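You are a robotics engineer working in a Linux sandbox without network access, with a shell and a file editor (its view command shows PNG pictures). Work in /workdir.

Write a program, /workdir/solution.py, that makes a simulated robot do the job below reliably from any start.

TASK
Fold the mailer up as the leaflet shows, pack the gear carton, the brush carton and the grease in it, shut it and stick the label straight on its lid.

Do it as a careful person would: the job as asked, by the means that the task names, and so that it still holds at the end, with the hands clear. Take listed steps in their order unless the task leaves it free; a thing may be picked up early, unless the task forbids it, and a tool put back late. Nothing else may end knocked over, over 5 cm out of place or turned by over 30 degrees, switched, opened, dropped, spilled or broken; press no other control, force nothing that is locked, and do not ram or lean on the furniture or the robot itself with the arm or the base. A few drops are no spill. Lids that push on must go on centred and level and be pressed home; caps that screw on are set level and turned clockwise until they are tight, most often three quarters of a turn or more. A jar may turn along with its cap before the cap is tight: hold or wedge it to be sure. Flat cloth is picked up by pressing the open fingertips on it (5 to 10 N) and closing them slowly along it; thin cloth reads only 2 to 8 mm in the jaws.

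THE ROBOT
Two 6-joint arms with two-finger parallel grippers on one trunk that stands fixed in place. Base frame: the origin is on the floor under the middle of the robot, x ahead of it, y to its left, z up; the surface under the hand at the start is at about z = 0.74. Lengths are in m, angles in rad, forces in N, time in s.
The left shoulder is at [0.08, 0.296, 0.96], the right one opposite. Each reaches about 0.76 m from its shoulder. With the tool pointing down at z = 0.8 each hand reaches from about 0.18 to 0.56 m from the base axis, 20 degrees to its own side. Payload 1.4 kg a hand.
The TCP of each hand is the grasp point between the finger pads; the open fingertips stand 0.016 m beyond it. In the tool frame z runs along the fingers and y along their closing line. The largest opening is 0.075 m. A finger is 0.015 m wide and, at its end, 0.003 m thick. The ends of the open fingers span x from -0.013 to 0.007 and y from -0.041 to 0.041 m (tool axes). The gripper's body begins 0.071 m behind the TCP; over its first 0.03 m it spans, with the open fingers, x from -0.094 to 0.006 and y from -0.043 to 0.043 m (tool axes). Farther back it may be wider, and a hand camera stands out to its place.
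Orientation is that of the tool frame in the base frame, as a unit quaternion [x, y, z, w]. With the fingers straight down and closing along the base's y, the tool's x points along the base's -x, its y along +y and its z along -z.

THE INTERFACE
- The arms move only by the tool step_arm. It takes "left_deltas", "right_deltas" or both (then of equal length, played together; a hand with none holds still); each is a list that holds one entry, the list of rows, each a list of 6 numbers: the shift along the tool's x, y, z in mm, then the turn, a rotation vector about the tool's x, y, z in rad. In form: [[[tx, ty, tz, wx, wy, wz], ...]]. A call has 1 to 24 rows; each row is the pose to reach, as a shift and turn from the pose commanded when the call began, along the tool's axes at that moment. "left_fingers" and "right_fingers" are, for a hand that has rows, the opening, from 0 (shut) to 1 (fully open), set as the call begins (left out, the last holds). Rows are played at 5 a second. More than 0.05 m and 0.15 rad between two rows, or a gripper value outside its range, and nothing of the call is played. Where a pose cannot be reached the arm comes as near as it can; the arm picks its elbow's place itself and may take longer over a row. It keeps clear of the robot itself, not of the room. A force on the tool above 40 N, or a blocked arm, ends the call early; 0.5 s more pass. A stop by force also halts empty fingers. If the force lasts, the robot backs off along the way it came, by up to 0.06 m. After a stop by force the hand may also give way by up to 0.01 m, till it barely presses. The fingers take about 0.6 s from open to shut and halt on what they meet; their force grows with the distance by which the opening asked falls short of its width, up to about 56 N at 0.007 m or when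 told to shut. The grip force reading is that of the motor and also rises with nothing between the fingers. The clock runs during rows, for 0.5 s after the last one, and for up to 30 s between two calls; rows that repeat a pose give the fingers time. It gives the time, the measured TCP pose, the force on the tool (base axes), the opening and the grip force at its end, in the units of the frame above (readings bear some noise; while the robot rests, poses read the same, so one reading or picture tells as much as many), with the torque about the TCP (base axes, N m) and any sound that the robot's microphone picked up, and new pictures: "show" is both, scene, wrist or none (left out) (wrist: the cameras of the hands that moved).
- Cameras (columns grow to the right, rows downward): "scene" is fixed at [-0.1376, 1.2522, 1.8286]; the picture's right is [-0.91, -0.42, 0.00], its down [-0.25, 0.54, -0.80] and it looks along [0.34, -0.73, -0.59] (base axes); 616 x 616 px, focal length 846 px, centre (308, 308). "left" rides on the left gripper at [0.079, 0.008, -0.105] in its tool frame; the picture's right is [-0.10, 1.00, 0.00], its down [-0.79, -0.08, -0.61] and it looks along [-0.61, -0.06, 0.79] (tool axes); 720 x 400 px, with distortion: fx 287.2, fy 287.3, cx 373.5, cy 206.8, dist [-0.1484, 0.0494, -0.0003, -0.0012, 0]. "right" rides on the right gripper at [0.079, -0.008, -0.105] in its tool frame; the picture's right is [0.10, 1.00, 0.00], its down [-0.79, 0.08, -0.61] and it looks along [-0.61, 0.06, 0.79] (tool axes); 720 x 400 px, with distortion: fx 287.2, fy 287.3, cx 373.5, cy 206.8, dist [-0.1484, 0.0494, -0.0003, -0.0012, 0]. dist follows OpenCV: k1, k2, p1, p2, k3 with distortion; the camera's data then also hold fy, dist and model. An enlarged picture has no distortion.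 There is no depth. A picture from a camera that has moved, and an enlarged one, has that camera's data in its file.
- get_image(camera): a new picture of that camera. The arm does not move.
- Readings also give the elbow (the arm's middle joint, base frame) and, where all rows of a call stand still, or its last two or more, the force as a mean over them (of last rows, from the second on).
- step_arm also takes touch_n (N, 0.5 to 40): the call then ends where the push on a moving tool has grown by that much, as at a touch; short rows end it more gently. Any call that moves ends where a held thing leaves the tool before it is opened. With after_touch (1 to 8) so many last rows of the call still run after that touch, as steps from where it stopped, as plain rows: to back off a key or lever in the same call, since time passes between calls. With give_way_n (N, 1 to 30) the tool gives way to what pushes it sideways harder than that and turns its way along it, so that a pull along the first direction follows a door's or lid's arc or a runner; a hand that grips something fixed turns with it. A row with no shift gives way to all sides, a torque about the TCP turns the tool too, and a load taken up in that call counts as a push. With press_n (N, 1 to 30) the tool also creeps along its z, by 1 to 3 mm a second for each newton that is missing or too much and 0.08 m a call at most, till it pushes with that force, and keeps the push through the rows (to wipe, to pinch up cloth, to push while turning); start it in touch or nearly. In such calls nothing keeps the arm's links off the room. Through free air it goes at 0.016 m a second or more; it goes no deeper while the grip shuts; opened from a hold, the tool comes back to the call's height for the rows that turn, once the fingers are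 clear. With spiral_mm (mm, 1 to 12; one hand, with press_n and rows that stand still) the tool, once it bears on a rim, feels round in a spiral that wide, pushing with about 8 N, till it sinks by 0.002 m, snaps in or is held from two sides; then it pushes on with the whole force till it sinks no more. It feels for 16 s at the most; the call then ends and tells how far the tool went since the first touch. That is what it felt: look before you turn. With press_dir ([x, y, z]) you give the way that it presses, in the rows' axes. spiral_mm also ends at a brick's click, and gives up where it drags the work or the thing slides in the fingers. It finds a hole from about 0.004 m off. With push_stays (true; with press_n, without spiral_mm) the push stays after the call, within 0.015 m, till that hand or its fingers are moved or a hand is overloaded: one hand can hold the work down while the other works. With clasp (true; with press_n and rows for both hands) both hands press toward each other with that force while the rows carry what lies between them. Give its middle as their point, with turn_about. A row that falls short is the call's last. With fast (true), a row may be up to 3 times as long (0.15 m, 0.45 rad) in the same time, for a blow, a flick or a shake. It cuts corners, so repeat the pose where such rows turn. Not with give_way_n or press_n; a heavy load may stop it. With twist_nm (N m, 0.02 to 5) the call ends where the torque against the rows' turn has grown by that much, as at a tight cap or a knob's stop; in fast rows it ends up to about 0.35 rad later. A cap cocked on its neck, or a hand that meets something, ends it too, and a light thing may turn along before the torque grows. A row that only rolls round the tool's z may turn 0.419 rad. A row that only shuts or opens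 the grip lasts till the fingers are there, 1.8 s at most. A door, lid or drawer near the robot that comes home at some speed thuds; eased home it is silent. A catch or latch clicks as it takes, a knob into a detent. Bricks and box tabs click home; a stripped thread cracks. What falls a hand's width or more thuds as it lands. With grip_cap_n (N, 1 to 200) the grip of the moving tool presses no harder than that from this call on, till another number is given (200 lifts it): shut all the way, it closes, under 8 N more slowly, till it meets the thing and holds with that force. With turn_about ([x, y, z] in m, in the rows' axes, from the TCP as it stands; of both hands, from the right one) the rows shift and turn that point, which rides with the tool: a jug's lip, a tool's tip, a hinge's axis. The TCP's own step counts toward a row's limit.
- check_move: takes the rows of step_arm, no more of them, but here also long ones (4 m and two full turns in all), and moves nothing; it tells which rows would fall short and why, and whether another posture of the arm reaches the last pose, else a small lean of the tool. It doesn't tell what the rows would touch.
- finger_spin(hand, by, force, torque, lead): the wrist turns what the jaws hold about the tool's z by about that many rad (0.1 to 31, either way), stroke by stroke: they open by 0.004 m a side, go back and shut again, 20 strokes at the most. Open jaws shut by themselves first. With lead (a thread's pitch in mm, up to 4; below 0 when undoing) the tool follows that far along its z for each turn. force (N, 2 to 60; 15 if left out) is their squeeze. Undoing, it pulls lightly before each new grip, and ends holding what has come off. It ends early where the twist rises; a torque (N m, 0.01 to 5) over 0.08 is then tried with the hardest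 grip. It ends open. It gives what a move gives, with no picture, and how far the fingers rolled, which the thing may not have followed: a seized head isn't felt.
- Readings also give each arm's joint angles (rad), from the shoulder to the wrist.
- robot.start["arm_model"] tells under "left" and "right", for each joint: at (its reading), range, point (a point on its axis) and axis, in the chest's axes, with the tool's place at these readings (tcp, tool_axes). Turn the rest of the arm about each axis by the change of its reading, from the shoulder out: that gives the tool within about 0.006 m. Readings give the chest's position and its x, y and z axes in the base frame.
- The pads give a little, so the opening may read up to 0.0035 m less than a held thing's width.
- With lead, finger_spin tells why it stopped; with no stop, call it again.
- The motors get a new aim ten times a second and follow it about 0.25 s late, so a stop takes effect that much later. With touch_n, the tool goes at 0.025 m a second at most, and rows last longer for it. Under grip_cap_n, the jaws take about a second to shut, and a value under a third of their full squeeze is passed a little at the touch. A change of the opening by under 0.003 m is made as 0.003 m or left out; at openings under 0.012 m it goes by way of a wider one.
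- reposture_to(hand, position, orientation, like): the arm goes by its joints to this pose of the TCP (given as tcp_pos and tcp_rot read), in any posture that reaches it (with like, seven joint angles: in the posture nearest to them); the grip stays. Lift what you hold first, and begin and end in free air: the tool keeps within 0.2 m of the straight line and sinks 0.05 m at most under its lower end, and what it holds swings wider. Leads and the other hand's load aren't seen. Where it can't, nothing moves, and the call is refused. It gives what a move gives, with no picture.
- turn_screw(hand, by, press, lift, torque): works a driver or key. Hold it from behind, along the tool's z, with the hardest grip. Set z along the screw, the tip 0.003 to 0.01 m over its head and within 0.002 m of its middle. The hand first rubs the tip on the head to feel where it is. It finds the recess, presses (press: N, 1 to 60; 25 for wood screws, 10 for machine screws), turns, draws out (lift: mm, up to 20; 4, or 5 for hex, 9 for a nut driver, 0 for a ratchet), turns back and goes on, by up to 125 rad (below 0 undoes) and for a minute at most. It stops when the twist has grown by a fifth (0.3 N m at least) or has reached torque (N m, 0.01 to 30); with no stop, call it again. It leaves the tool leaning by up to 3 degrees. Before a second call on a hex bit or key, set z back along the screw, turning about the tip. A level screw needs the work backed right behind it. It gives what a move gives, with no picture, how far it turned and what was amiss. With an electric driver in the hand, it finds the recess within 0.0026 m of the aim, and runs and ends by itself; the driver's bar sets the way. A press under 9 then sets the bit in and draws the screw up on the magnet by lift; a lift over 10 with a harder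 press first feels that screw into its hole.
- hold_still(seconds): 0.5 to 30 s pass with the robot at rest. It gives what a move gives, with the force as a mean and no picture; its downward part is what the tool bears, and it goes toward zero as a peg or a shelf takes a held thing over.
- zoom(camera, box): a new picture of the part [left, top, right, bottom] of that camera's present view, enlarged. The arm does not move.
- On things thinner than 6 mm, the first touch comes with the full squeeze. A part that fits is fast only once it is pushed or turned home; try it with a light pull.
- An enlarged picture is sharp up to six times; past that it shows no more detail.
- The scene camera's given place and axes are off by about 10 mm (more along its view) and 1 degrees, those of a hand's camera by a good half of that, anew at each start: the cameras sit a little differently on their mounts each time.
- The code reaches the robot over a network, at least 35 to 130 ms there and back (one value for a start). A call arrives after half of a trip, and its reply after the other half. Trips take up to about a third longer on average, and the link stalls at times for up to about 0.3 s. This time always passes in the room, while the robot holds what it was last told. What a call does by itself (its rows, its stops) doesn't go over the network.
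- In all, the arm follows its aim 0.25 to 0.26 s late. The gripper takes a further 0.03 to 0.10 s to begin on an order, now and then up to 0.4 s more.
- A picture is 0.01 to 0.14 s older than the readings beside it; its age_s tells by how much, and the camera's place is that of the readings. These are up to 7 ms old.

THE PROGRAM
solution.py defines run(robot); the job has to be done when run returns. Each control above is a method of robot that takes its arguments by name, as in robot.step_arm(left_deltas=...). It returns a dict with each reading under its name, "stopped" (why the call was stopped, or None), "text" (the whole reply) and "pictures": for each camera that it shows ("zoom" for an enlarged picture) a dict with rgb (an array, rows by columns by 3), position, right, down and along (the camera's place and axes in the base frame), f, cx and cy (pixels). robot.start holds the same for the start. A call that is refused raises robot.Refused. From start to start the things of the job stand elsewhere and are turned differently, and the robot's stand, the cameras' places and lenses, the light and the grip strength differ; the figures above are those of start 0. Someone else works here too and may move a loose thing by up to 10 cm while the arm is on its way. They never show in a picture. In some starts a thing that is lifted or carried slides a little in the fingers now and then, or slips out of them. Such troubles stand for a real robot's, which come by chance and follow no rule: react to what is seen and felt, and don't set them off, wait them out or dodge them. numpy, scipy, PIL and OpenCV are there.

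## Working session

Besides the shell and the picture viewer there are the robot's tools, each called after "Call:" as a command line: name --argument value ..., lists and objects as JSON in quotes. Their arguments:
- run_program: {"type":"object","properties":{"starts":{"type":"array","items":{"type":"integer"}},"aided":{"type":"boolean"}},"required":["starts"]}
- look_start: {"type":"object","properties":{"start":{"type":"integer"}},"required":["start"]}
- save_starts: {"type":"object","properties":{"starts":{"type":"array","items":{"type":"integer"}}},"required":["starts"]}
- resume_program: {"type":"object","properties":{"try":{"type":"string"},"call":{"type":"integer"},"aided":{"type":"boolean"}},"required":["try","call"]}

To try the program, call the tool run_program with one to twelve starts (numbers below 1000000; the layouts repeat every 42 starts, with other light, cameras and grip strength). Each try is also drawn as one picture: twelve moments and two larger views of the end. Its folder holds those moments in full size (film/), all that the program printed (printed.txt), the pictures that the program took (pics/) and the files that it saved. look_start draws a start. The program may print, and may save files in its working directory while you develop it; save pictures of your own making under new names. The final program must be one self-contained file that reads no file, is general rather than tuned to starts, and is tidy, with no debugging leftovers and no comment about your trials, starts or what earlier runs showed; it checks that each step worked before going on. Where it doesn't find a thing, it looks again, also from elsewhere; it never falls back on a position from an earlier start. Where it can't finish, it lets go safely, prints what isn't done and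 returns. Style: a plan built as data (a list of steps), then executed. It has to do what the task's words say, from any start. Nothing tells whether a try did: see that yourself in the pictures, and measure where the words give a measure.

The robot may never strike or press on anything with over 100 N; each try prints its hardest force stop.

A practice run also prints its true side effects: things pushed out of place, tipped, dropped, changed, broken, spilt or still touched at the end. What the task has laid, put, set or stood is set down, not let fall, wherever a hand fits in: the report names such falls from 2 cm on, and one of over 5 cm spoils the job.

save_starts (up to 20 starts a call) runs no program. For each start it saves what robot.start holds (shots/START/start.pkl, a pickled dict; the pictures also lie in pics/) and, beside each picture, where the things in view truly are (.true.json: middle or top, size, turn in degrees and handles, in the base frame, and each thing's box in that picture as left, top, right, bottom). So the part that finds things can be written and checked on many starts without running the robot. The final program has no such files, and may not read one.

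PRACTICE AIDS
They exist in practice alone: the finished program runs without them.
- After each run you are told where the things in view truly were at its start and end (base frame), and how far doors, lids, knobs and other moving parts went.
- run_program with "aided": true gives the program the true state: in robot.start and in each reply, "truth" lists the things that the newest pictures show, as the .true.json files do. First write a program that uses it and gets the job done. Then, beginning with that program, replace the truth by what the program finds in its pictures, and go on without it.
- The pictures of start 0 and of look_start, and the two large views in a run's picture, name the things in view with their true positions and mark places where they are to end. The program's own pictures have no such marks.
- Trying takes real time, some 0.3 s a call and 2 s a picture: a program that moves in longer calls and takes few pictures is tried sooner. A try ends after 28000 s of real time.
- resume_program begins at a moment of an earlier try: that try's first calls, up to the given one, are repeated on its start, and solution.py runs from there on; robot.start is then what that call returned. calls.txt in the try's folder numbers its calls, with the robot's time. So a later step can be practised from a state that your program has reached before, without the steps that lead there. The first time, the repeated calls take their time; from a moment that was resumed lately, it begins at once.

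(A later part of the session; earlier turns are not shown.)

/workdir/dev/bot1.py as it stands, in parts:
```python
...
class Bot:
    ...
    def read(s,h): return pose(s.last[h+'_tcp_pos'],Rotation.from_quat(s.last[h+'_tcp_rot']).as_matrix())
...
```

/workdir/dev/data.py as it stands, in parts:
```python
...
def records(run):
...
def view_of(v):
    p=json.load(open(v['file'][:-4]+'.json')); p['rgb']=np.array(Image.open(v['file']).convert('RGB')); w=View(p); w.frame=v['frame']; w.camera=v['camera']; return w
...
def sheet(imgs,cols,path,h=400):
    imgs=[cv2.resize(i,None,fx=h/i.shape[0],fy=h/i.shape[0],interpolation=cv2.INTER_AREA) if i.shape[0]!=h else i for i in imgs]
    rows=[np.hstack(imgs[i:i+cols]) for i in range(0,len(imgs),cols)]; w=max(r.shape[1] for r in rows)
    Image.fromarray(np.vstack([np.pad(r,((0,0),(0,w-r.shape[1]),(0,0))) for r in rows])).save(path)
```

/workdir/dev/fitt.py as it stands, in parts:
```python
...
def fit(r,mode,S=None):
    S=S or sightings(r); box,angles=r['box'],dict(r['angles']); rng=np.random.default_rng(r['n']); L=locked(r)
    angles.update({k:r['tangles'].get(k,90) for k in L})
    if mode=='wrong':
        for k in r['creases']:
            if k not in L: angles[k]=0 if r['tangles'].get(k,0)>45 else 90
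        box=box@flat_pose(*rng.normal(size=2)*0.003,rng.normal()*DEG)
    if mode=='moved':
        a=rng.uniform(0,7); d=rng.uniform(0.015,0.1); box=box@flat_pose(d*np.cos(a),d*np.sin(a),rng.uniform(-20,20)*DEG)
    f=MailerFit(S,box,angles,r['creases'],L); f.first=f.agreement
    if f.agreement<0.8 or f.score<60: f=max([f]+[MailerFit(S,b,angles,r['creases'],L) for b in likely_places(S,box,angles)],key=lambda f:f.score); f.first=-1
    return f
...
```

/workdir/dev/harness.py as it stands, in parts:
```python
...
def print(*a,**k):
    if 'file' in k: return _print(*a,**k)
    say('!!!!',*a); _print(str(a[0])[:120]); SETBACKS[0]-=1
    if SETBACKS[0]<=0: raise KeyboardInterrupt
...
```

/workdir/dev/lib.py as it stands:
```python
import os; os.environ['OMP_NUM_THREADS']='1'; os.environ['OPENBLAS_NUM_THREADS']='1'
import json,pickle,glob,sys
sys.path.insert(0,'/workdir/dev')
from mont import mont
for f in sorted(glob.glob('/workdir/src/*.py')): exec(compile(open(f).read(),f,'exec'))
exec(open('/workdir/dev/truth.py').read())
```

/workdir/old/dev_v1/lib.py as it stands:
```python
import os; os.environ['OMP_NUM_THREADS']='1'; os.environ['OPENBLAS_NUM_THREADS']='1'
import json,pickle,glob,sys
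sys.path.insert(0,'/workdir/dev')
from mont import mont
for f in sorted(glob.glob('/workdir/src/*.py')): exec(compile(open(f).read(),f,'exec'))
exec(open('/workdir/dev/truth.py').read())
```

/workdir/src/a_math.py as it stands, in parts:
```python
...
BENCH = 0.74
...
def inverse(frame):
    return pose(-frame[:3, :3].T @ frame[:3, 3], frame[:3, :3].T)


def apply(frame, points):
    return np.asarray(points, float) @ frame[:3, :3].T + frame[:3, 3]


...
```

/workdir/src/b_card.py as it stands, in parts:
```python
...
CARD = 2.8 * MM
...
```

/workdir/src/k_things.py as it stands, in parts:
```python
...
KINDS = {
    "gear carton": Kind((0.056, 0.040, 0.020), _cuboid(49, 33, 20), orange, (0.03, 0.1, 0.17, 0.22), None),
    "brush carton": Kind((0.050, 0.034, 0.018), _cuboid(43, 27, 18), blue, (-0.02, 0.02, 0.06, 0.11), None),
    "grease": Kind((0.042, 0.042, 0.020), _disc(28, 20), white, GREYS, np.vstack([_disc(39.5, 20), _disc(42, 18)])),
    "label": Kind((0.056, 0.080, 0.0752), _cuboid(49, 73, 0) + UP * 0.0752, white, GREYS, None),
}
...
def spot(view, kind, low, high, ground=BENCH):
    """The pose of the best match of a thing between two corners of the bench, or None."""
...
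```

```bash
cd /workdir; sed -i 's/f.agreement<0.8 or/f.agreement<0.68 or/; s/o\[.ag.\]<0.82/o["ag"]<0.68/' dev/fitt.py; (python3 dev/fitt.py wrong 069_start{1,2,4,12} > /tmp/wrong.txt 2>&1; python3 dev/fitt.py moved 069_start{1,2,4,5,12} > /tmp/moved.txt 2>&1) & 
sleep 1; sed -n '/^class Rig/,$p' src/d_arm.py; cat src/j_pilot.py
```

```text
class Rig:
    """The robot, driven by real fingertip poses."""

    def __init__(self, robot):
        self.robot = robot
        self.arms = {name: Arm(name, robot.start) for name in HANDS}
        self.reply, self.clicks = robot.start, 0

    def note(self, reply):
        self.reply = reply
        self.clicks += reply["text"].count("click")
        for arm in self.arms.values():
            arm.take_reading(reply)
        return reply

    def look(self, camera):
        return View(self.robot.get_image(camera=camera)["pictures"][camera])

    def zoom(self, camera, box):
        return View(self.robot.zoom(camera=camera, box=[int(v) for v in box])["pictures"]["zoom"])

    def rows(self, paths, pace):
        """Each hand's joints and push, row by row, with a pause at sharp corners, which the arms would cut."""
        paths = {name: waypoints(path) for name, path in paths.items()}
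        last = {name: (self.arms[name].aim, self.arms[name].push) for name in paths}
        joints = {name: self.arms[name].q_aim for name in paths}
        rows, speeds = [], {name: np.zeros(3) for name in paths}
        for k in range(max(len(path) for path in paths.values())):
            goal = {name: path[min(k, len(path) - 1)] for name, path in paths.items()}
            count = 1
            for name in paths:
                step = twist(inverse(last[name][0]) @ goal[name][0])
                needs = (np.linalg.norm(step[:3]) / pace, np.linalg.norm(step[3:]) / min(0.11, 10 * pace),
                         np.linalg.norm(goal[name][1] - last[name][1]) / 2.5)
                count = max(count, int(np.ceil(max(needs) - 0.05)))
            before, speeds = speeds, {name: (goal[name][0] - last[name][0])[:3, 3] / count for name in paths}
            if any(np.linalg.norm(old) > 0.011 and old @ new < 0.7 * np.linalg.norm(old) * np.linalg.norm(new)
                   for old, new in zip(before.values(), speeds.values())):
                rows.append(rows[-1])
            for share in np.arange(1, count + 1) / count:
                row = {}
                for name in paths:
                    (a, push_a), (b, push_b) = last[name], goal[name]
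                    joints[name], margin = self.arms[name].joints_for(blend(a, b, share), joints[name])
                    if margin < 0.03:
                        raise Failed(f"the {name} hand can't reach {np.round(b[:3, 3], 3)}")
                    row[name] = joints[name], push_a + share * (push_b - push_a)
                rows.append(row)
            last = goal
        return rows

    def move(self, paths, pace=0.03, fingers=None, rest=1, carrying=False, **options):
        """Follow lists of fingertip poses, each with a push if need be, at pace metres a row.
        Card that brushes both fingers passes for a held thing; unless carrying, its leaving stops nothing."""
        rows, brushes = self.rows(paths, pace), 4
        rows += [rows[-1]] * rest
        for name, width in (fingers or {}).items():
            options[name + "_fingers"] = float(np.clip(width / 0.075, 0, 1))
        while rows:
            size = int(np.ceil(len(rows) / np.ceil(len(rows) / 24)))
            for name in rows[0]:
                arm = self.arms[name]
                origin = inverse(arm.command)
                deltas = [twist(origin @ arm.order(*row[name])) for row in rows[:size]]
                options[name + "_deltas"] = [np.round(np.array(deltas) / [MM, MM, MM, 1, 1, 1], 5).tolist()]
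            reply = self.note(self.robot.step_arm(**options))
            stop, short = reply["stopped"], [name for name in paths if name + " hand out of reach" in reply["text"]]
            if short and not stop:
                for name in short:
                    self.arms[name].resync()
                raise Failed(f"the {short[0]} hand fell short of its path")
            if stop:
                idle = {name: (arm.aim, arm.push) for name, arm in self.arms.items() if name not in paths}
                for arm in self.arms.values():
                    arm.resync()
                row = re.search(r"row (\d+)", stop)
                if carrying or not row or "left the tool" not in stop or not brushes:
                    raise Failed(stop)
                size, brushes = max(int(row.group(1)) - 1, 0), brushes - 1
                goal = {name: (self.arms[name].tip_at(q), push) for name, (q, push) in rows[size].items()}
                self.move({**goal, **idle}, 0.02, rest=0)
            rows = rows[size:]
        return reply

    def wait(self, seconds):
        self.note(self.robot.hold_still(seconds=seconds))

    def settle(self, name, target, push):
        """Bring a hand onto the target in spite of the joints' friction: along its push, if it has one."""
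        arm = self.arms[name]
        for _ in range(3):
            miss = (target - arm.tip)[:3, 3]
            if push.any():
                miss = unit(push) * np.clip(miss @ unit(push), -0.006, 0.006)
            if np.linalg.norm(miss) < 0.8 * MM:
                break
            self.move({name: (pose(arm.aim[:3, 3] + miss, target[:3, :3]), push)}, 0.007)


# ---------------------------------------------------------------- through free air

ROOMY = 0.035
JOINT_WEIGHTS = np.array([1.0, 1.0, 0.8, 0.6, 0.6, 0.5])
NO_LOAD = np.zeros((0, 4))
ITEM_LOAD = np.array([(x, y, -5, 14) for x in (-12, 12) for y in (-16, 16)]) * MM
LABEL_LOAD = np.array([(x, 0, z, 14) for x in (-16, 16) for z in (10, 35, 58)]) * MM


def in_wrist_view(cameras, points):
    """For each pose of a hand's camera, which points it sees past its own fingers."""
    local = (points - cameras[:, None, :3, 3]) @ cameras[:, :3, :3]
    x, y = np.moveaxis(local[..., :2] / np.maximum(local[..., 2:], 1e-3), -1, 0)
    return (np.abs(x) < 1.25) & (y > -0.68) & (y < 0.55) & (np.abs(x) > 0.6 * y + 0.03)


class Pilot:
    """Takes the hands from place to place, clear of the room and of each other."""

    def __init__(self, rig, room, scene_eye):
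        self.rig, self.room, self.scene_eye = rig, room, scene_eye
        self.loads, self.ceiling = {name: NO_LOAD for name in HANDS}, BENCH
        self.random = np.random.default_rng(0)

    def bulk(self, name, q=None, width=0.0):
        arm = self.rig.arms[name]
        q, width = (arm.posture[None], arm.width) if q is None else (q, width)
        return arm.linkage.balls(q, np.vstack([hand_balls(width), self.loads[name]]), whole=True)

    def gaps(self, name, q, width=0.0):
        """The least gap to anything in each of these postures."""
        balls = self.bulk(name, q, width)
        lower, upper = balls[:, :-len(UPPER_ARM)], balls[:, -len(UPPER_ARM):]
        over_shoulder = np.linalg.norm(lower[:, ARM_BALLS - 1, :2] - self.rig.arms[name].linkage.foot, axis=1) - 0.08
        return np.min([least_gaps(self.room.blocks + self.room.loose_blocks, lower[:, 2:]),
                       (lower[..., 2] - lower[..., 3]).min(1) - self.ceiling, over_shoulder,
                       ball_gaps(lower[:, 3:], self.bulk(other_hand(name))) - 0.012, ball_gaps(lower[:, ARM_BALLS:], upper)], 0)

    @staticmethod
    def along(corners, count):
        """Postures at even steps along each of these broken lines."""
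        shares = np.linspace(0, corners.shape[1] - 1, count)
        k = np.minimum(shares.astype(int), corners.shape[1] - 2)
        return corners[:, k] + (shares - k)[:, None] * (corners[:, k + 1] - corners[:, k])

    def way(self, name, first, last, width):
        """Corners of a clear and short way between two postures."""
        arm = self.rig.arms[name]
        ends = self.gaps(name, np.array([first, last]), width)
        low = np.min([arm.linkage.low + arm.errors[:6] + [0.15, 0.15, 0.15, 0.15, 0.35, 0.15], first, last], 0)
        high = np.max([arm.linkage.high + arm.errors[:6] - [0.15, 0.15, 0.15, 0.15, 0.35, 0.15], first, last], 0)

        def rate(ways):
            q = self.along(ways, 37)
            gaps = self.gaps(name, q.reshape(-1, 6), width).reshape(len(ways), -1)
            steps = np.linalg.norm(np.diff(q, axis=1) * JOINT_WEIGHTS, axis=2)
            gone = np.c_[np.zeros(len(ways)), steps.cumsum(1)]
            wanted = np.minimum(ROOMY, np.minimum(ends[0] + 0.12 * gone, ends[1] + 0.12 * (gone[:, -1:] - gone)))
            short = np.maximum(wanted - gaps, 0)[:, 1:] / 0.008
            safe = (gaps > np.minimum(0.003, ends.min() - 0.003)).all(1)
            return gone[:, -1] + (short ** 2 * steps).sum(1) + 5 * ~safe, short.max(1), safe

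        ways = np.linspace(first, last, 4)[None]
        for attempt in range(16):
            costs, short, safe = rate(ways)
            k = costs.argmin()
            if safe[k] and (short[k] < (0.6 if attempt < 2 else 1.2) or attempt > 4):
                return ways[k]
            ways = np.repeat(ways[k][None], 48, 0)
            spread = self.random.choice([0.05, 0.12, 0.25, 0.5], (47, 1, 1)) / JOINT_WEIGHTS
            ways[1:, 1:3] += spread * (self.random.normal(size=(47, 1, 6)) + self.random.normal(size=(47, 2, 6))) / 2
            if attempt == 0:
                for row, rise in enumerate((40, 80, 130, 180), 1):
                    ways[row, 1:3] = arm.linkage.joints(raised(arm.linkage.tips(np.array([first, last])), rise))
            ways = np.where(np.isnan(ways), ways[0], ways).clip(low, high)
        raise Failed(f"the {name} hand finds no free way")

    def path(self, name, goal, width):
        """Fingertip poses, a row apart, that lead to the goal."""
        arm = self.rig.arms[name]
        last = arm.linkage.joints(goal[None])[0]
        if not np.isfinite(last).all():
            raise Failed(f"the {name} hand can't reach {np.round(goal[:3, 3], 3)}")
        first = arm.linkage.joints(arm.aim[None])[0]
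        first = first if np.abs(first - arm.posture).max() < 0.3 else arm.posture
        if np.abs(last - first).max() < 0.12:
            return [goal]
        q = self.along(self.way(name, first, last, width)[None], 151)[0]
        tips = arm.linkage.tips(q)
        steps = np.array([twist(inverse(a) @ b) for a, b in zip(tips, tips[1:])])
        rows = np.max([np.linalg.norm(steps[:, :3], axis=1) / 0.034, np.linalg.norm(steps[:, 3:], axis=1) / 0.098,
                       np.abs(np.diff(q, axis=0)).max(1) / 0.14], 0).cumsum()
        marks = np.linspace(0, rows[-1], int(np.ceil(rows[-1])) + 1)[1:-1]
        return [tips[k] for k in np.searchsorted(rows, marks) + 1] + [goal]

    def fly(self, name, goal, width=None, rest=1):
        arm = self.rig.arms[name]
        carrying = len(self.loads[name]) > 0
        fingers = {} if carrying or width is None else {name: width}
        self.rig.move({name: self.path(name, goal, max(arm.width, width or 0.0))}, 0.04, fingers, rest, carrying)

    def hiding(self, name, q, points):
        """The share of these points that the arm hides from the scene camera in each posture."""
        return balls_hide(self.bulk(name, q), np.tile(self.scene_eye, (len(q), 1)), points).mean(1)

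    def effort(self, name, q):
        return np.linalg.norm((q - self.rig.arms[name].posture) * JOINT_WEIGHTS, axis=1)

    def distance_to_box(self, name):
        return np.linalg.norm((self.rig.arms[name].tip - self.room.box)[:3, 3])

    def usable(self, name, tips, gap, most):
        """Some of these poses that the hand can take with this gap to everything, and their postures."""
        q, margin = self.room.postures(name, tips)
        keep = np.flatnonzero(margin > 0.012)[:4 * most]
        keep = keep[self.gaps(name, q[keep]) > gap][:most] if len(keep) else keep
        return tips[keep], q[keep]

    def outlooks(self, name, target, nearest, farthest, most=150):
        """Poses from which the hand's camera looks at a place from all round."""
        count = 3000
        azimuth, roll = self.random.uniform(-np.pi, np.pi, (2, count))
        slant = np.arccos(self.random.uniform(0.55, 1, count))
        axes = turns(2, azimuth) @ turns(1, np.pi - slant) @ turns(2, roll)
        cameras = np.tile(np.eye(4), (count, 1, 1))
        cameras[:, :3, 3] = target - axes[:, :, 2] * self.random.uniform(nearest, farthest, (count, 1))
        cameras[:, :3, :3] = axes @ turns(0, -self.random.uniform(0.2, 0.4, count))
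        arm = self.rig.arms[name]
        return self.usable(name, np.concatenate([arm.aim[None], cameras @ inverse(arm.camera)]), 0.028, most)

    def vantage(self, name, points, nearest, farthest):
        """The pose from which the hand's camera sees these points best, while the scene camera sees them too."""
        tips, q = self.outlooks(name, points.mean(0), nearest, farthest)
        if not len(tips):
            raise Failed(f"the {name} hand finds no place to look from")
        cameras = tips @ self.rig.arms[name].camera
        eyes = cameras[:, :3, 3]
        seen = in_wrist_view(cameras, points) & ~balls_hide(self.bulk(other_hand(name)), eyes, points)
        if self.room.box is not None:
            stack = self.room.box @ panel_stack(self.room.angles)
            seen &= np.array([card_hits(stack, eye, points)[1] > -3 * MM for eye in eyes])
        worth = seen.mean(1) - 0.35 * self.hiding(name, q, points) - 0.07 * self.effort(name, q) \
            - 0.6 * np.linalg.norm(eyes - points.mean(0), axis=1)
        best = np.argsort(-worth)[:16]
        direct = self.along(np.stack([np.tile(self.rig.arms[name].posture, (len(best), 1)), q[best]], 1), 10)
        gaps = self.gaps(name, direct.reshape(-1, 6)).reshape(len(best), -1)
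        return tips[best[(worth[best] - 8 * (np.minimum(gaps[:, 0], 0.02) - gaps.min(1)).clip(0, 0.04)).argmax()]]

    def berth(self, name):
        """A pose out at the arm's own side that leaves the scene camera its view of the bench."""
        side = self.rig.arms[name].side
        tips = np.array([pose([0.06 + reach * np.cos(swing * DEG), side * (0.3 + reach * np.sin(swing * DEG)), height],
                              tool_axes(side * swing, lean, side * swing))
                         for swing in (55, 70, 85) for reach in (0.22, 0.3, 0.38) for height in (0.9, 0.96) for lean in (0, 25)])
        tips, q = self.usable(name, tips, 0.03, len(tips))
        bench = np.array([(x, y, BENCH + 0.04) for x in np.linspace(0.26, 0.6, 8) for y in np.linspace(-0.35, 0.4, 16)])
        return tips[(self.hiding(name, q, bench) + 0.02 * np.abs(q[:, 0] - LEVEL[0])).argmin()]
```

```bash
cd /workdir; cat src/n_survey.py; sed -n '/^class Room/,$p' src/e_body.py; cat src/b_card.py | sed -n '1,60p'
```

```text
# ---------------------------------------------------------------- getting to know the bench and the arms

def sight_blank(job, view, camera):
    """If a picture shows the flat blank, add it to the survey; returns how far from its known place it seemed."""
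    survey = job.survey
    found = lock_on_blank(view, view.frame, survey.blank() if survey.places else None)
    if not found:
        return None
    seen = view.frame @ inverse(found[0])
    if not survey.places:
        survey.new_place(seen)
    off = apart(seen, survey.blank())
    if camera == "scene" and off > 0.005 and any(sighting[0] == "scene" for sighting in survey.sightings):
        survey.new_place(seen)
    elif camera != "scene" and off > 0.02 and len(survey.sightings) > 3:
        sight_blank(job, job.look("scene"), "scene")
    survey.add(camera, *found)
    survey.solve()
    job.room.box = survey.blank()
    return off


def find_blank(job):
    """Find the flat blank in the first pictures, park the hands and look again."""
    views = {camera: View(picture) for camera, picture in job.rig.robot.start["pictures"].items()}
    for camera in ("scene",) + HANDS:
        sight_blank(job, views[camera], camera)
    job.pilot.ceiling = BENCH + 0.06
    for name in HANDS:
        job.park(name)
    job.rig.wait(0.5)
    sight_blank(job, job.look("scene"), "scene")
    for name in HANDS * 2:
        if job.room.box is None:
            sight_blank(job, job.look_at(name, [0.4, 0, BENCH] + _disc(400, 0), 0.3, 0.42), name)
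    if job.room.box is None:
        raise Failed("the mailer is nowhere to be seen")
    sight_blank(job, job.zoom(job.card_points()), "scene")


def note_limits(job, views):
    edge, leaflet = bench_limits(views)
    job.room.edge = edge or TRUNK[0].frame[0, 3] + TRUNK[0].half[0] + 0.02
    job.room.leaflet = leaflet or Thing(job.room.box @ flat_pose(0, 0, -heading(job.room.box)) @ pose([0.38, 0, 0]), (0.15, 0.7, 0.3))


def calibrate(job, name, pictures=12):
    """Look at the blank from the postures that tell most about an arm's errors; returns the pictures."""
    arm, random, count = job.rig.arms[name], job.pilot.random, 2500
    places = random.uniform([0.24, -0.08, 0.83], [0.52, 0.26, 0.90], (count, 3)) * [1, arm.side, 1]
    radials = np.degrees(np.arctan2(*(places[:, :2] - arm.linkage.foot).T[::-1]))
    stances = random.uniform([-100, 0, -140], [100, 50, 140], (count, 3)) + radials[:, None] * [1, 0, 1]
    tips = np.array([pose(place, tool_axes(*stance)) for place, stance in zip(places, stances)])
    tips = tips[in_wrist_view(tips @ arm.camera, apply(job.room.box, RIM_POINTS[::4])).mean(1) > 0.5]
    tips, postures = job.pilot.usable(name, tips, 0.025, 120)
    slopes = [arm.camera_model(q)[1] / np.array([6e-4] * 3 + [1.5e-3] * 3)[:, None] for q in postures]
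    first, views, used = HANDS.index(name) * len(ERROR_MEAN), [], np.zeros(len(tips), bool)
    while len(views) < pictures and used.sum() < min(len(tips), 2 * pictures):
        covariance = job.survey.covariance[first:, first:][:len(ERROR_MEAN), :len(ERROR_MEAN)]
        gains = np.array([np.linalg.slogdet(np.eye(6) + slope @ covariance @ slope.T)[1] for slope in slopes])
        k = (gains - 0.3 * job.pilot.effort(name, postures) - 99 * used).argmax()
        used[k] = True
        with suppress(Failed):
            job.fly(name, tips[k], 0.0, rest=2)
            view = job.look(name)
            if sight_blank(job, view, name) is not None:
                view.frame = job.camera_pose(name)
                views.append(view)
    job.park(name)
    return views


def get_ready(job):
    """Measure the bench, the arms' errors and the places of all things."""
    find_blank(job)
    note_limits(job, [job.look("scene")])
    views = [view for name in HANDS for view in calibrate(job, name)[-5:]]
    job.rig.wait(0.5)
    views.append(job.look("scene"))
    sight_blank(job, views[-1], "scene")
    note_limits(job, views)
    missing = [name for name in KINDS if not job.notice(name, views[-1])]
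    for name in sorted(missing, key=lambda name: name != "label"):
        job.find(name)
    job.pilot.ceiling = BENCH


# ---------------------------------------------------------------- the mailer's cutting pattern
# Box frame: x to the box's right, y from its front to its back, z up, origin in the middle of the floor panel.

CARD = 2.8 * MM
HALF_LENGTH, HALF_DEPTH, WALL = 93.2, 56.5, 58.0


def _mirror(points, sx=1, sy=1):
    points = [(sx * x, sy * y) for x, y in points]
    return points if sx * sy > 0 else points[::-1]


def _symmetric(right_half):
    return right_half + _mirror(right_half, sx=-1)


def _pattern():
    """name: (parent, point on the crease, crease axis, outline), in mm, outlines anticlockwise."""
    notch = [(9.3 * np.sin(a), -113.9 + 9.3 * np.cos(a)) for a in np.linspace(0.15, np.pi / 2, 5)]
    ear = [(90, 59.4), (136.8, 59.4), (141, 63.6), (141, 96.4), (116.6, 110.3), (90, 112)]
    outer = [(93.2, -56.5), (97.5, -57.5), (151.3, -57.5), (151.3, 57.5), (97.5, 57.5), (93.2, 56.5)]
    top = [(151.3, -53.5), (158.1, -53.2), (158.1, 53.2), (151.3, 53.5)]
    tabs = [(212.3, -50.5), (212.3, -40.2), (215.2, -38.5), (215.2, -20.5), (212.3, -18.6)]
    inner = [(158.1, -53.2)] + tabs + _mirror(tabs, sy=-1) + [(158.1, 53.2)]
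    wing = [(82.2, 117.1), (89.2, 118.2), (97.9, 122), (106.3, 128.4), (114.5, 137.8), (122.6, 149.2),
            (130.5, 163.1), (130.5, 199.9), (82.2, 217.3)]
    tuck = [(77.2, 224.2), (77.2, 253.2), (75.8, 261.9), (70.8, 269.4), (63.7, 274.1), (54.5, 275.5)]
    panels = {
        "floor": (None, None, None, _symmetric([(93.2, -56.5), (93.2, 56.5)])),
        "front": ("floor", (0, -56.5), (-1, 0), _symmetric(notch + [(90, -113.9), (90, -56.5)])),
        "back": ("floor", (0, 56.5), (1, 0), _symmetric([(90, 56.5), (90, 114.5)])),
        "lid": ("back", (0, 114.5), (1, 0), _symmetric([(82.2, 114.5), (82.2, 224.2)])),
        "tuck": ("lid", (0, 224.2), (1, 0), _symmetric(tuck)),
    }
    for s, side in ((1, "right"), (-1, "left")):
        axis = (0, -s)
        panels[side + " front ear"] = ("front", (90 * s, 0), axis, _mirror(ear, s, -1))
        panels[side + " back ear"] = ("back", (90 * s, 0), axis, _mirror(ear, s))
        panels[side + " outer"] = ("floor", (93.2 * s, 0), axis, _mirror(outer, s))
        panels[side + " top"] = (side + " outer", (151.3 * s, 0), axis, _mirror(top, s))
        panels[side + " inner"] = (side + " top", (158.1 * s, 0), axis, _mirror(inner, s))
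        panels[side + " wing"] = ("lid", (82.2 * s, 0), axis, _mirror(wing, s))
    return panels


PANELS = _pattern()
CREASES = [name for name in PANELS if name != "floor"]
SLOTS = [_mirror([(83.8, 17.8), (88.3, 17.8), (88.3, 41.3), (83.8, 41.3)], sx, sy)
         for sx in (1, -1) for sy in (1, -1)]


def panel_frames(angles):
    """For crease angles in degrees: each panel's map from the flat pattern to the box frame."""
    frames = {"floor": np.eye(4)}
    for name in CREASES:
        parent, point, axis, _ = PANELS[name]
        fold = hinge(np.r_[point, 0] * MM, np.r_[axis, 0], np.radians(angles.get(name, 0.0)))
        frames[name] = frames[parent] @ fold
```

```bash
cd /workdir; grep -n "^class\|^def" src/e_body.py src/h_rehearse.py src/i_route.py src/c_view.py src/a_math.py; sed -n '/^class Room/,/^class Reh/p' src/h_rehearse.py | head -70; sed -n '/^class View/,/^def /p' src/c_view.py
cat > /tmp/a.py <<'E'
exec(open('/workdir/dev/data.py').read())
ims=[]
for run in ('069_start1','069_start5'):
    R=records(run)
    for r in R:
        if r['kind']=='label': ims+=[view_of(v).rgb for v in r['views']]
    ims+=[view_of(v).rgb for v in R[-1]['views']]
sheet(ims,2,'/tmp/m.png',400)
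E
python3 /tmp/a.py
```

```text
src/e_body.py:22:def turns(axis, angles):
src/e_body.py:33:def flat_poses(places):
src/e_body.py:41:def hand_balls(width):
src/e_body.py:46:def placed(balls, origin, axes):
src/e_body.py:53:class Linkage:
src/e_body.py:108:class Block:
src/e_body.py:127:def least_gaps(blocks, balls):
src/e_body.py:136:def ball_gaps(a, b):
src/e_body.py:142:def balls_hide(balls, eyes, points):
src/h_rehearse.py:10:def _card_points(spacing=6.0):
src/h_rehearse.py:23:def card_blocks(angles, box=np.eye(4)):
src/h_rehearse.py:28:def penalty(margin):
src/h_rehearse.py:32:class Thing:
src/h_rehearse.py:49:class Room:
src/h_rehearse.py:83:class Rehearsal:
src/i_route.py:12:def after(angles, moves):
src/i_route.py:19:def rehearse(grip, steps, angles, support=FLOOR_CORNERS):
src/i_route.py:29:class Router:
src/c_view.py:5:class View:
src/c_view.py:49:def is_card(rgb):
src/c_view.py:54:def is_bench(rgb):
src/c_view.py:59:def find_rim(view, frame, reach):
src/c_view.py:85:def fit_camera(view, frame, reaches=(8, 4, 2, 2)):
src/c_view.py:102:def top_view(view, frame, z, origin, shape, cell):
src/c_view.py:110:def search_blank(view, frame, keep=3):
src/c_view.py:133:def lock_on_blank(view, frame, blank=None):
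src/c_view.py:145:def rim_agrees(view, frame, covariance, quality):
src/a_math.py:20:def other_hand(name):
src/a_math.py:26:def turn(vector):
src/a_math.py:31:def rotvec(matrix):
src/a_math.py:35:def pose(position=(0, 0, 0), rotation=None):
src/a_math.py:43:def inverse(frame):
src/a_math.py:47:def apply(frame, points):
src/a_math.py:51:def nudge(six):
src/a_math.py:56:def twist(frame):
src/a_math.py:60:def hinge(point, axis, angle):
src/a_math.py:65:def blend(a, b, share):
src/a_math.py:70:def unit(vector):
src/a_math.py:75:def flat_pose(x, y, yaw, z=0.0):
src/a_math.py:79:def heading(frame):
src/a_math.py:83:def wrap(angle, period=2 * np.pi):
src/a_math.py:87:class Chain:
class Room:
    """The arms and what stands round them."""

    def __init__(self, arms):
        self.arms = arms
        self.edge, self.leaflet, self.feeder, self.label, self.items = 0.0, None, None, None, {}
        self.box, self.angles = None, {name: 0.0 for name in CREASES}

    @property
    def blocks(self):
        blocks = TRUNK + ([self.feeder.block] if self.feeder else [])
        if self.leaflet:
            depth, length, height = self.leaflet.size
            foot = self.leaflet.frame @ pose([-depth / 2, 0, 0], turn([0, 20 * DEG, 0]))
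            blocks = blocks + [Block(foot, (0, -length / 2, 0), (depth, length / 2, height))]
        return blocks

    @property
    def loose_blocks(self):
        card = card_blocks(self.angles, self.box) if self.box is not None else []
        return [block for block in card if block.top > BENCH + 0.008] + [item.block for item in self.items.values()]

    def gaps(self, balls):
        """How clear of the room an arm stands; the fingers may come down to the bench."""
        above = (balls[:, :ARM_BALLS + len(PALM), 2] - balls[:, :ARM_BALLS + len(PALM), 3]).min(1) - BENCH + 0.008
        return np.minimum(least_gaps(self.blocks, balls[:, 2:]), above)

    def postures(self, name, tips):
        """Joints for fingertip poses, with their margin to the joints' ends."""
        arm = self.arms[name]
        q = arm.linkage.joints(tips)
        return q, 0.15 * (arm.linkage.leeway(q - arm.errors[:6]) - 0.07)


class Rehearsal:
class View:
    """One picture with its lens; frame is the camera's pose (x right, y down, z along)."""

    def __init__(self, picture):
        self.rgb = np.asarray(picture["rgb"])
        self.f = np.array([picture["f"], picture.get("fy", picture["f"])], float)
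        self.centre = np.array([picture["cx"], picture["cy"]], float) - 0.5
        self.dist = np.asarray(picture.get("dist", np.zeros(5)), float)
        u, _, vt = np.linalg.svd(np.array([picture["right"], picture["down"], picture["along"]]).T)
        self.frame = pose(picture["position"], u @ vt)
        self.smooth = cv2.GaussianBlur(self.rgb.astype(np.float32), (0, 0), 0.6)

    def pixels(self, local):
        """Pixels of points given in the camera's axes; nan where the lens can't see them."""
        xy = local[..., :2] / np.maximum(local[..., 2:], 1e-3)
        x, y = xy[..., 0], xy[..., 1]
        r2 = x * x + y * y
        k1, k2, p1, p2, k3 = self.dist
        gain = 1 + r2 * (k1 + r2 * (k2 + r2 * k3))
        bent = np.stack([x * gain + 2 * p1 * x * y + p2 * (r2 + 2 * x * x),
                         y * gain + 2 * p2 * x * y + p1 * (r2 + 2 * y * y)], -1)
        return np.where((local[..., 2:] > 0.02) & (r2[..., None] < 4), bent * self.f + self.centre, np.nan)

    def project(self, points, frame=None):
        return self.pixels(apply(inverse(self.frame if frame is None else frame), points))

    def rays(self, pixels):
        """Directions of these pixels in the camera's axes."""
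        lens = np.array([[self.f[0], 0, self.centre[0]], [0, self.f[1], self.centre[1]], [0, 0, 1]])
        stop = (cv2.TERM_CRITERIA_COUNT, 30, 0)
        xy = cv2.undistortPointsIter(np.reshape(pixels, (-1, 1, 2)).astype(float), lens, self.dist, None, None, stop)
        return np.c_[xy.reshape(-1, 2), np.ones(len(xy))]

    def holds(self, pixels, margin=2):
        rows, columns = self.rgb.shape[:2]
        u, v = np.nan_to_num(pixels[..., 0], nan=-99), np.nan_to_num(pixels[..., 1], nan=-99)
        return (u > margin) & (u < columns - 1 - margin) & (v > margin) & (v < rows - 1 - margin)

    def colours(self, pixels):
        """Colours at a 2-D array of pixels."""
        grid = np.nan_to_num(pixels, nan=-99).astype(np.float32)
        return cv2.remap(self.smooth, grid[..., 0], grid[..., 1], cv2.INTER_LINEAR)


def is_card(rgb):
```

View /tmp/m.png

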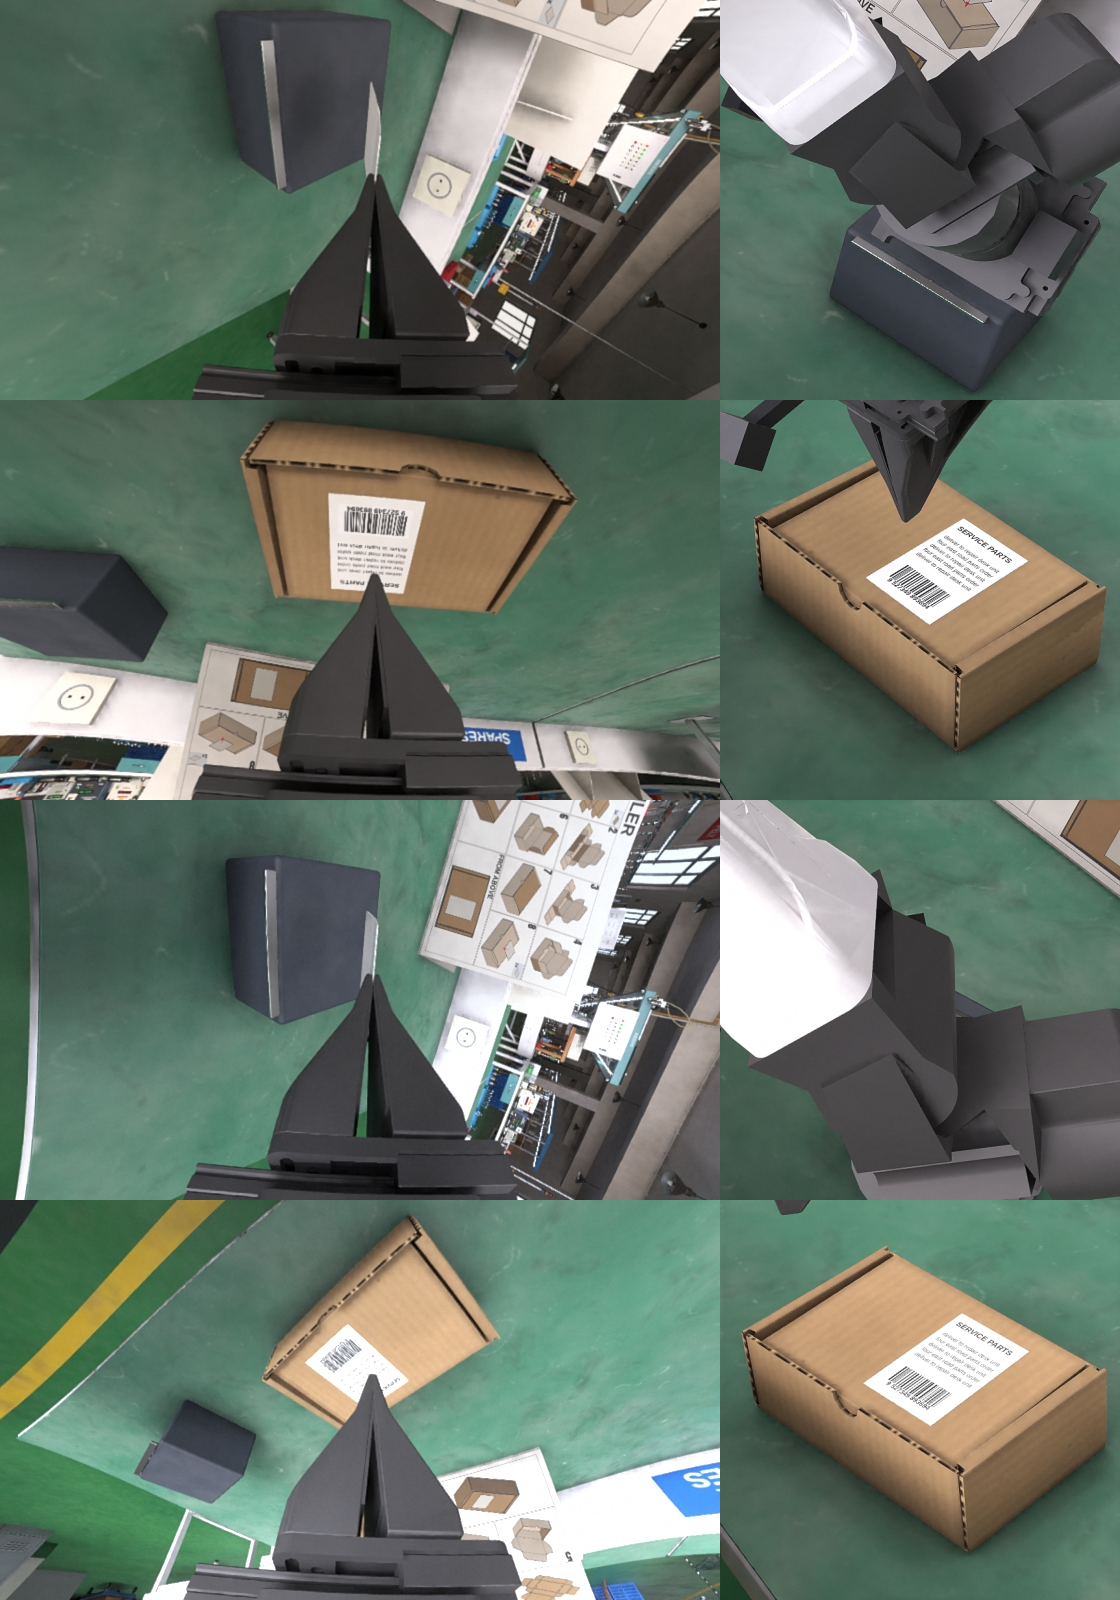

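```bash
cd /workdir; cat > /tmp/a.py <<'E'
exec(open('/workdir/dev/data.py').read())
ims=[]
for run in ('069_start1','069_start5','069_start2','069_start4'):
    R=records(run)
    for r in R:
        if r['kind']=='packed':
            if run[-1] in '52': ims+=[view_of(v).rgb for v in r['views']]
            out=[]
            for v in r['views']:
                w=view_of(v); b=r['box']
                p=spot(w,KINDS[r['item']],b[:2,3]-0.08,b[:2,3]+0.08,BENCH+CARD)
                out.append(None if p is None else (apply(inverse(b),p[:3,3])*1e3).round())
            print(run,r['item'],out)
sheet(ims,4,'/tmp/m.png',260)
E
python3 /tmp/a.py; grep -h "click" runs/069*/log.txt | cut -c1-140 | head -20; cat /tmp/wrong.txt
```

```text
069_start1 gear carton [array([ 44., -10.,   1.]), None]
069_start1 brush carton [None, None]
069_start1 grease [array([-52.,  -6.,   1.]), array([-52.,  -6.,   1.])]
069_start5 gear carton [array([45., -8.,  1.]), None]
069_start5 brush carton [array([-1., -7.,  1.]), None]
069_start5 grease [array([-52.,  -6.,   1.]), array([-53.,  -4.,   1.])]
069_start2 gear carton [array([42., -7.,  1.]), array([42., -6.,  1.])]
069_start2 brush carton [array([-3., -6.,  1.]), array([-3., -7.,  1.])]
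069_start2 grease [array([-52.,  -6.,   1.]), None]
069_start4 gear carton [array([46., -5.,  1.]), None]
069_start4 brush carton [None, None]
069_start4 grease [array([-47.,  -6.,   1.]), array([-47.,  -5.,   1.])]
   >> 250 heard: click, click
   >> 301 heard: click, click
   >> 295 heard: click, click
   >> 367 heard: click, click
   >> 292 heard: click, click
   >> 367 heard: click, click
```

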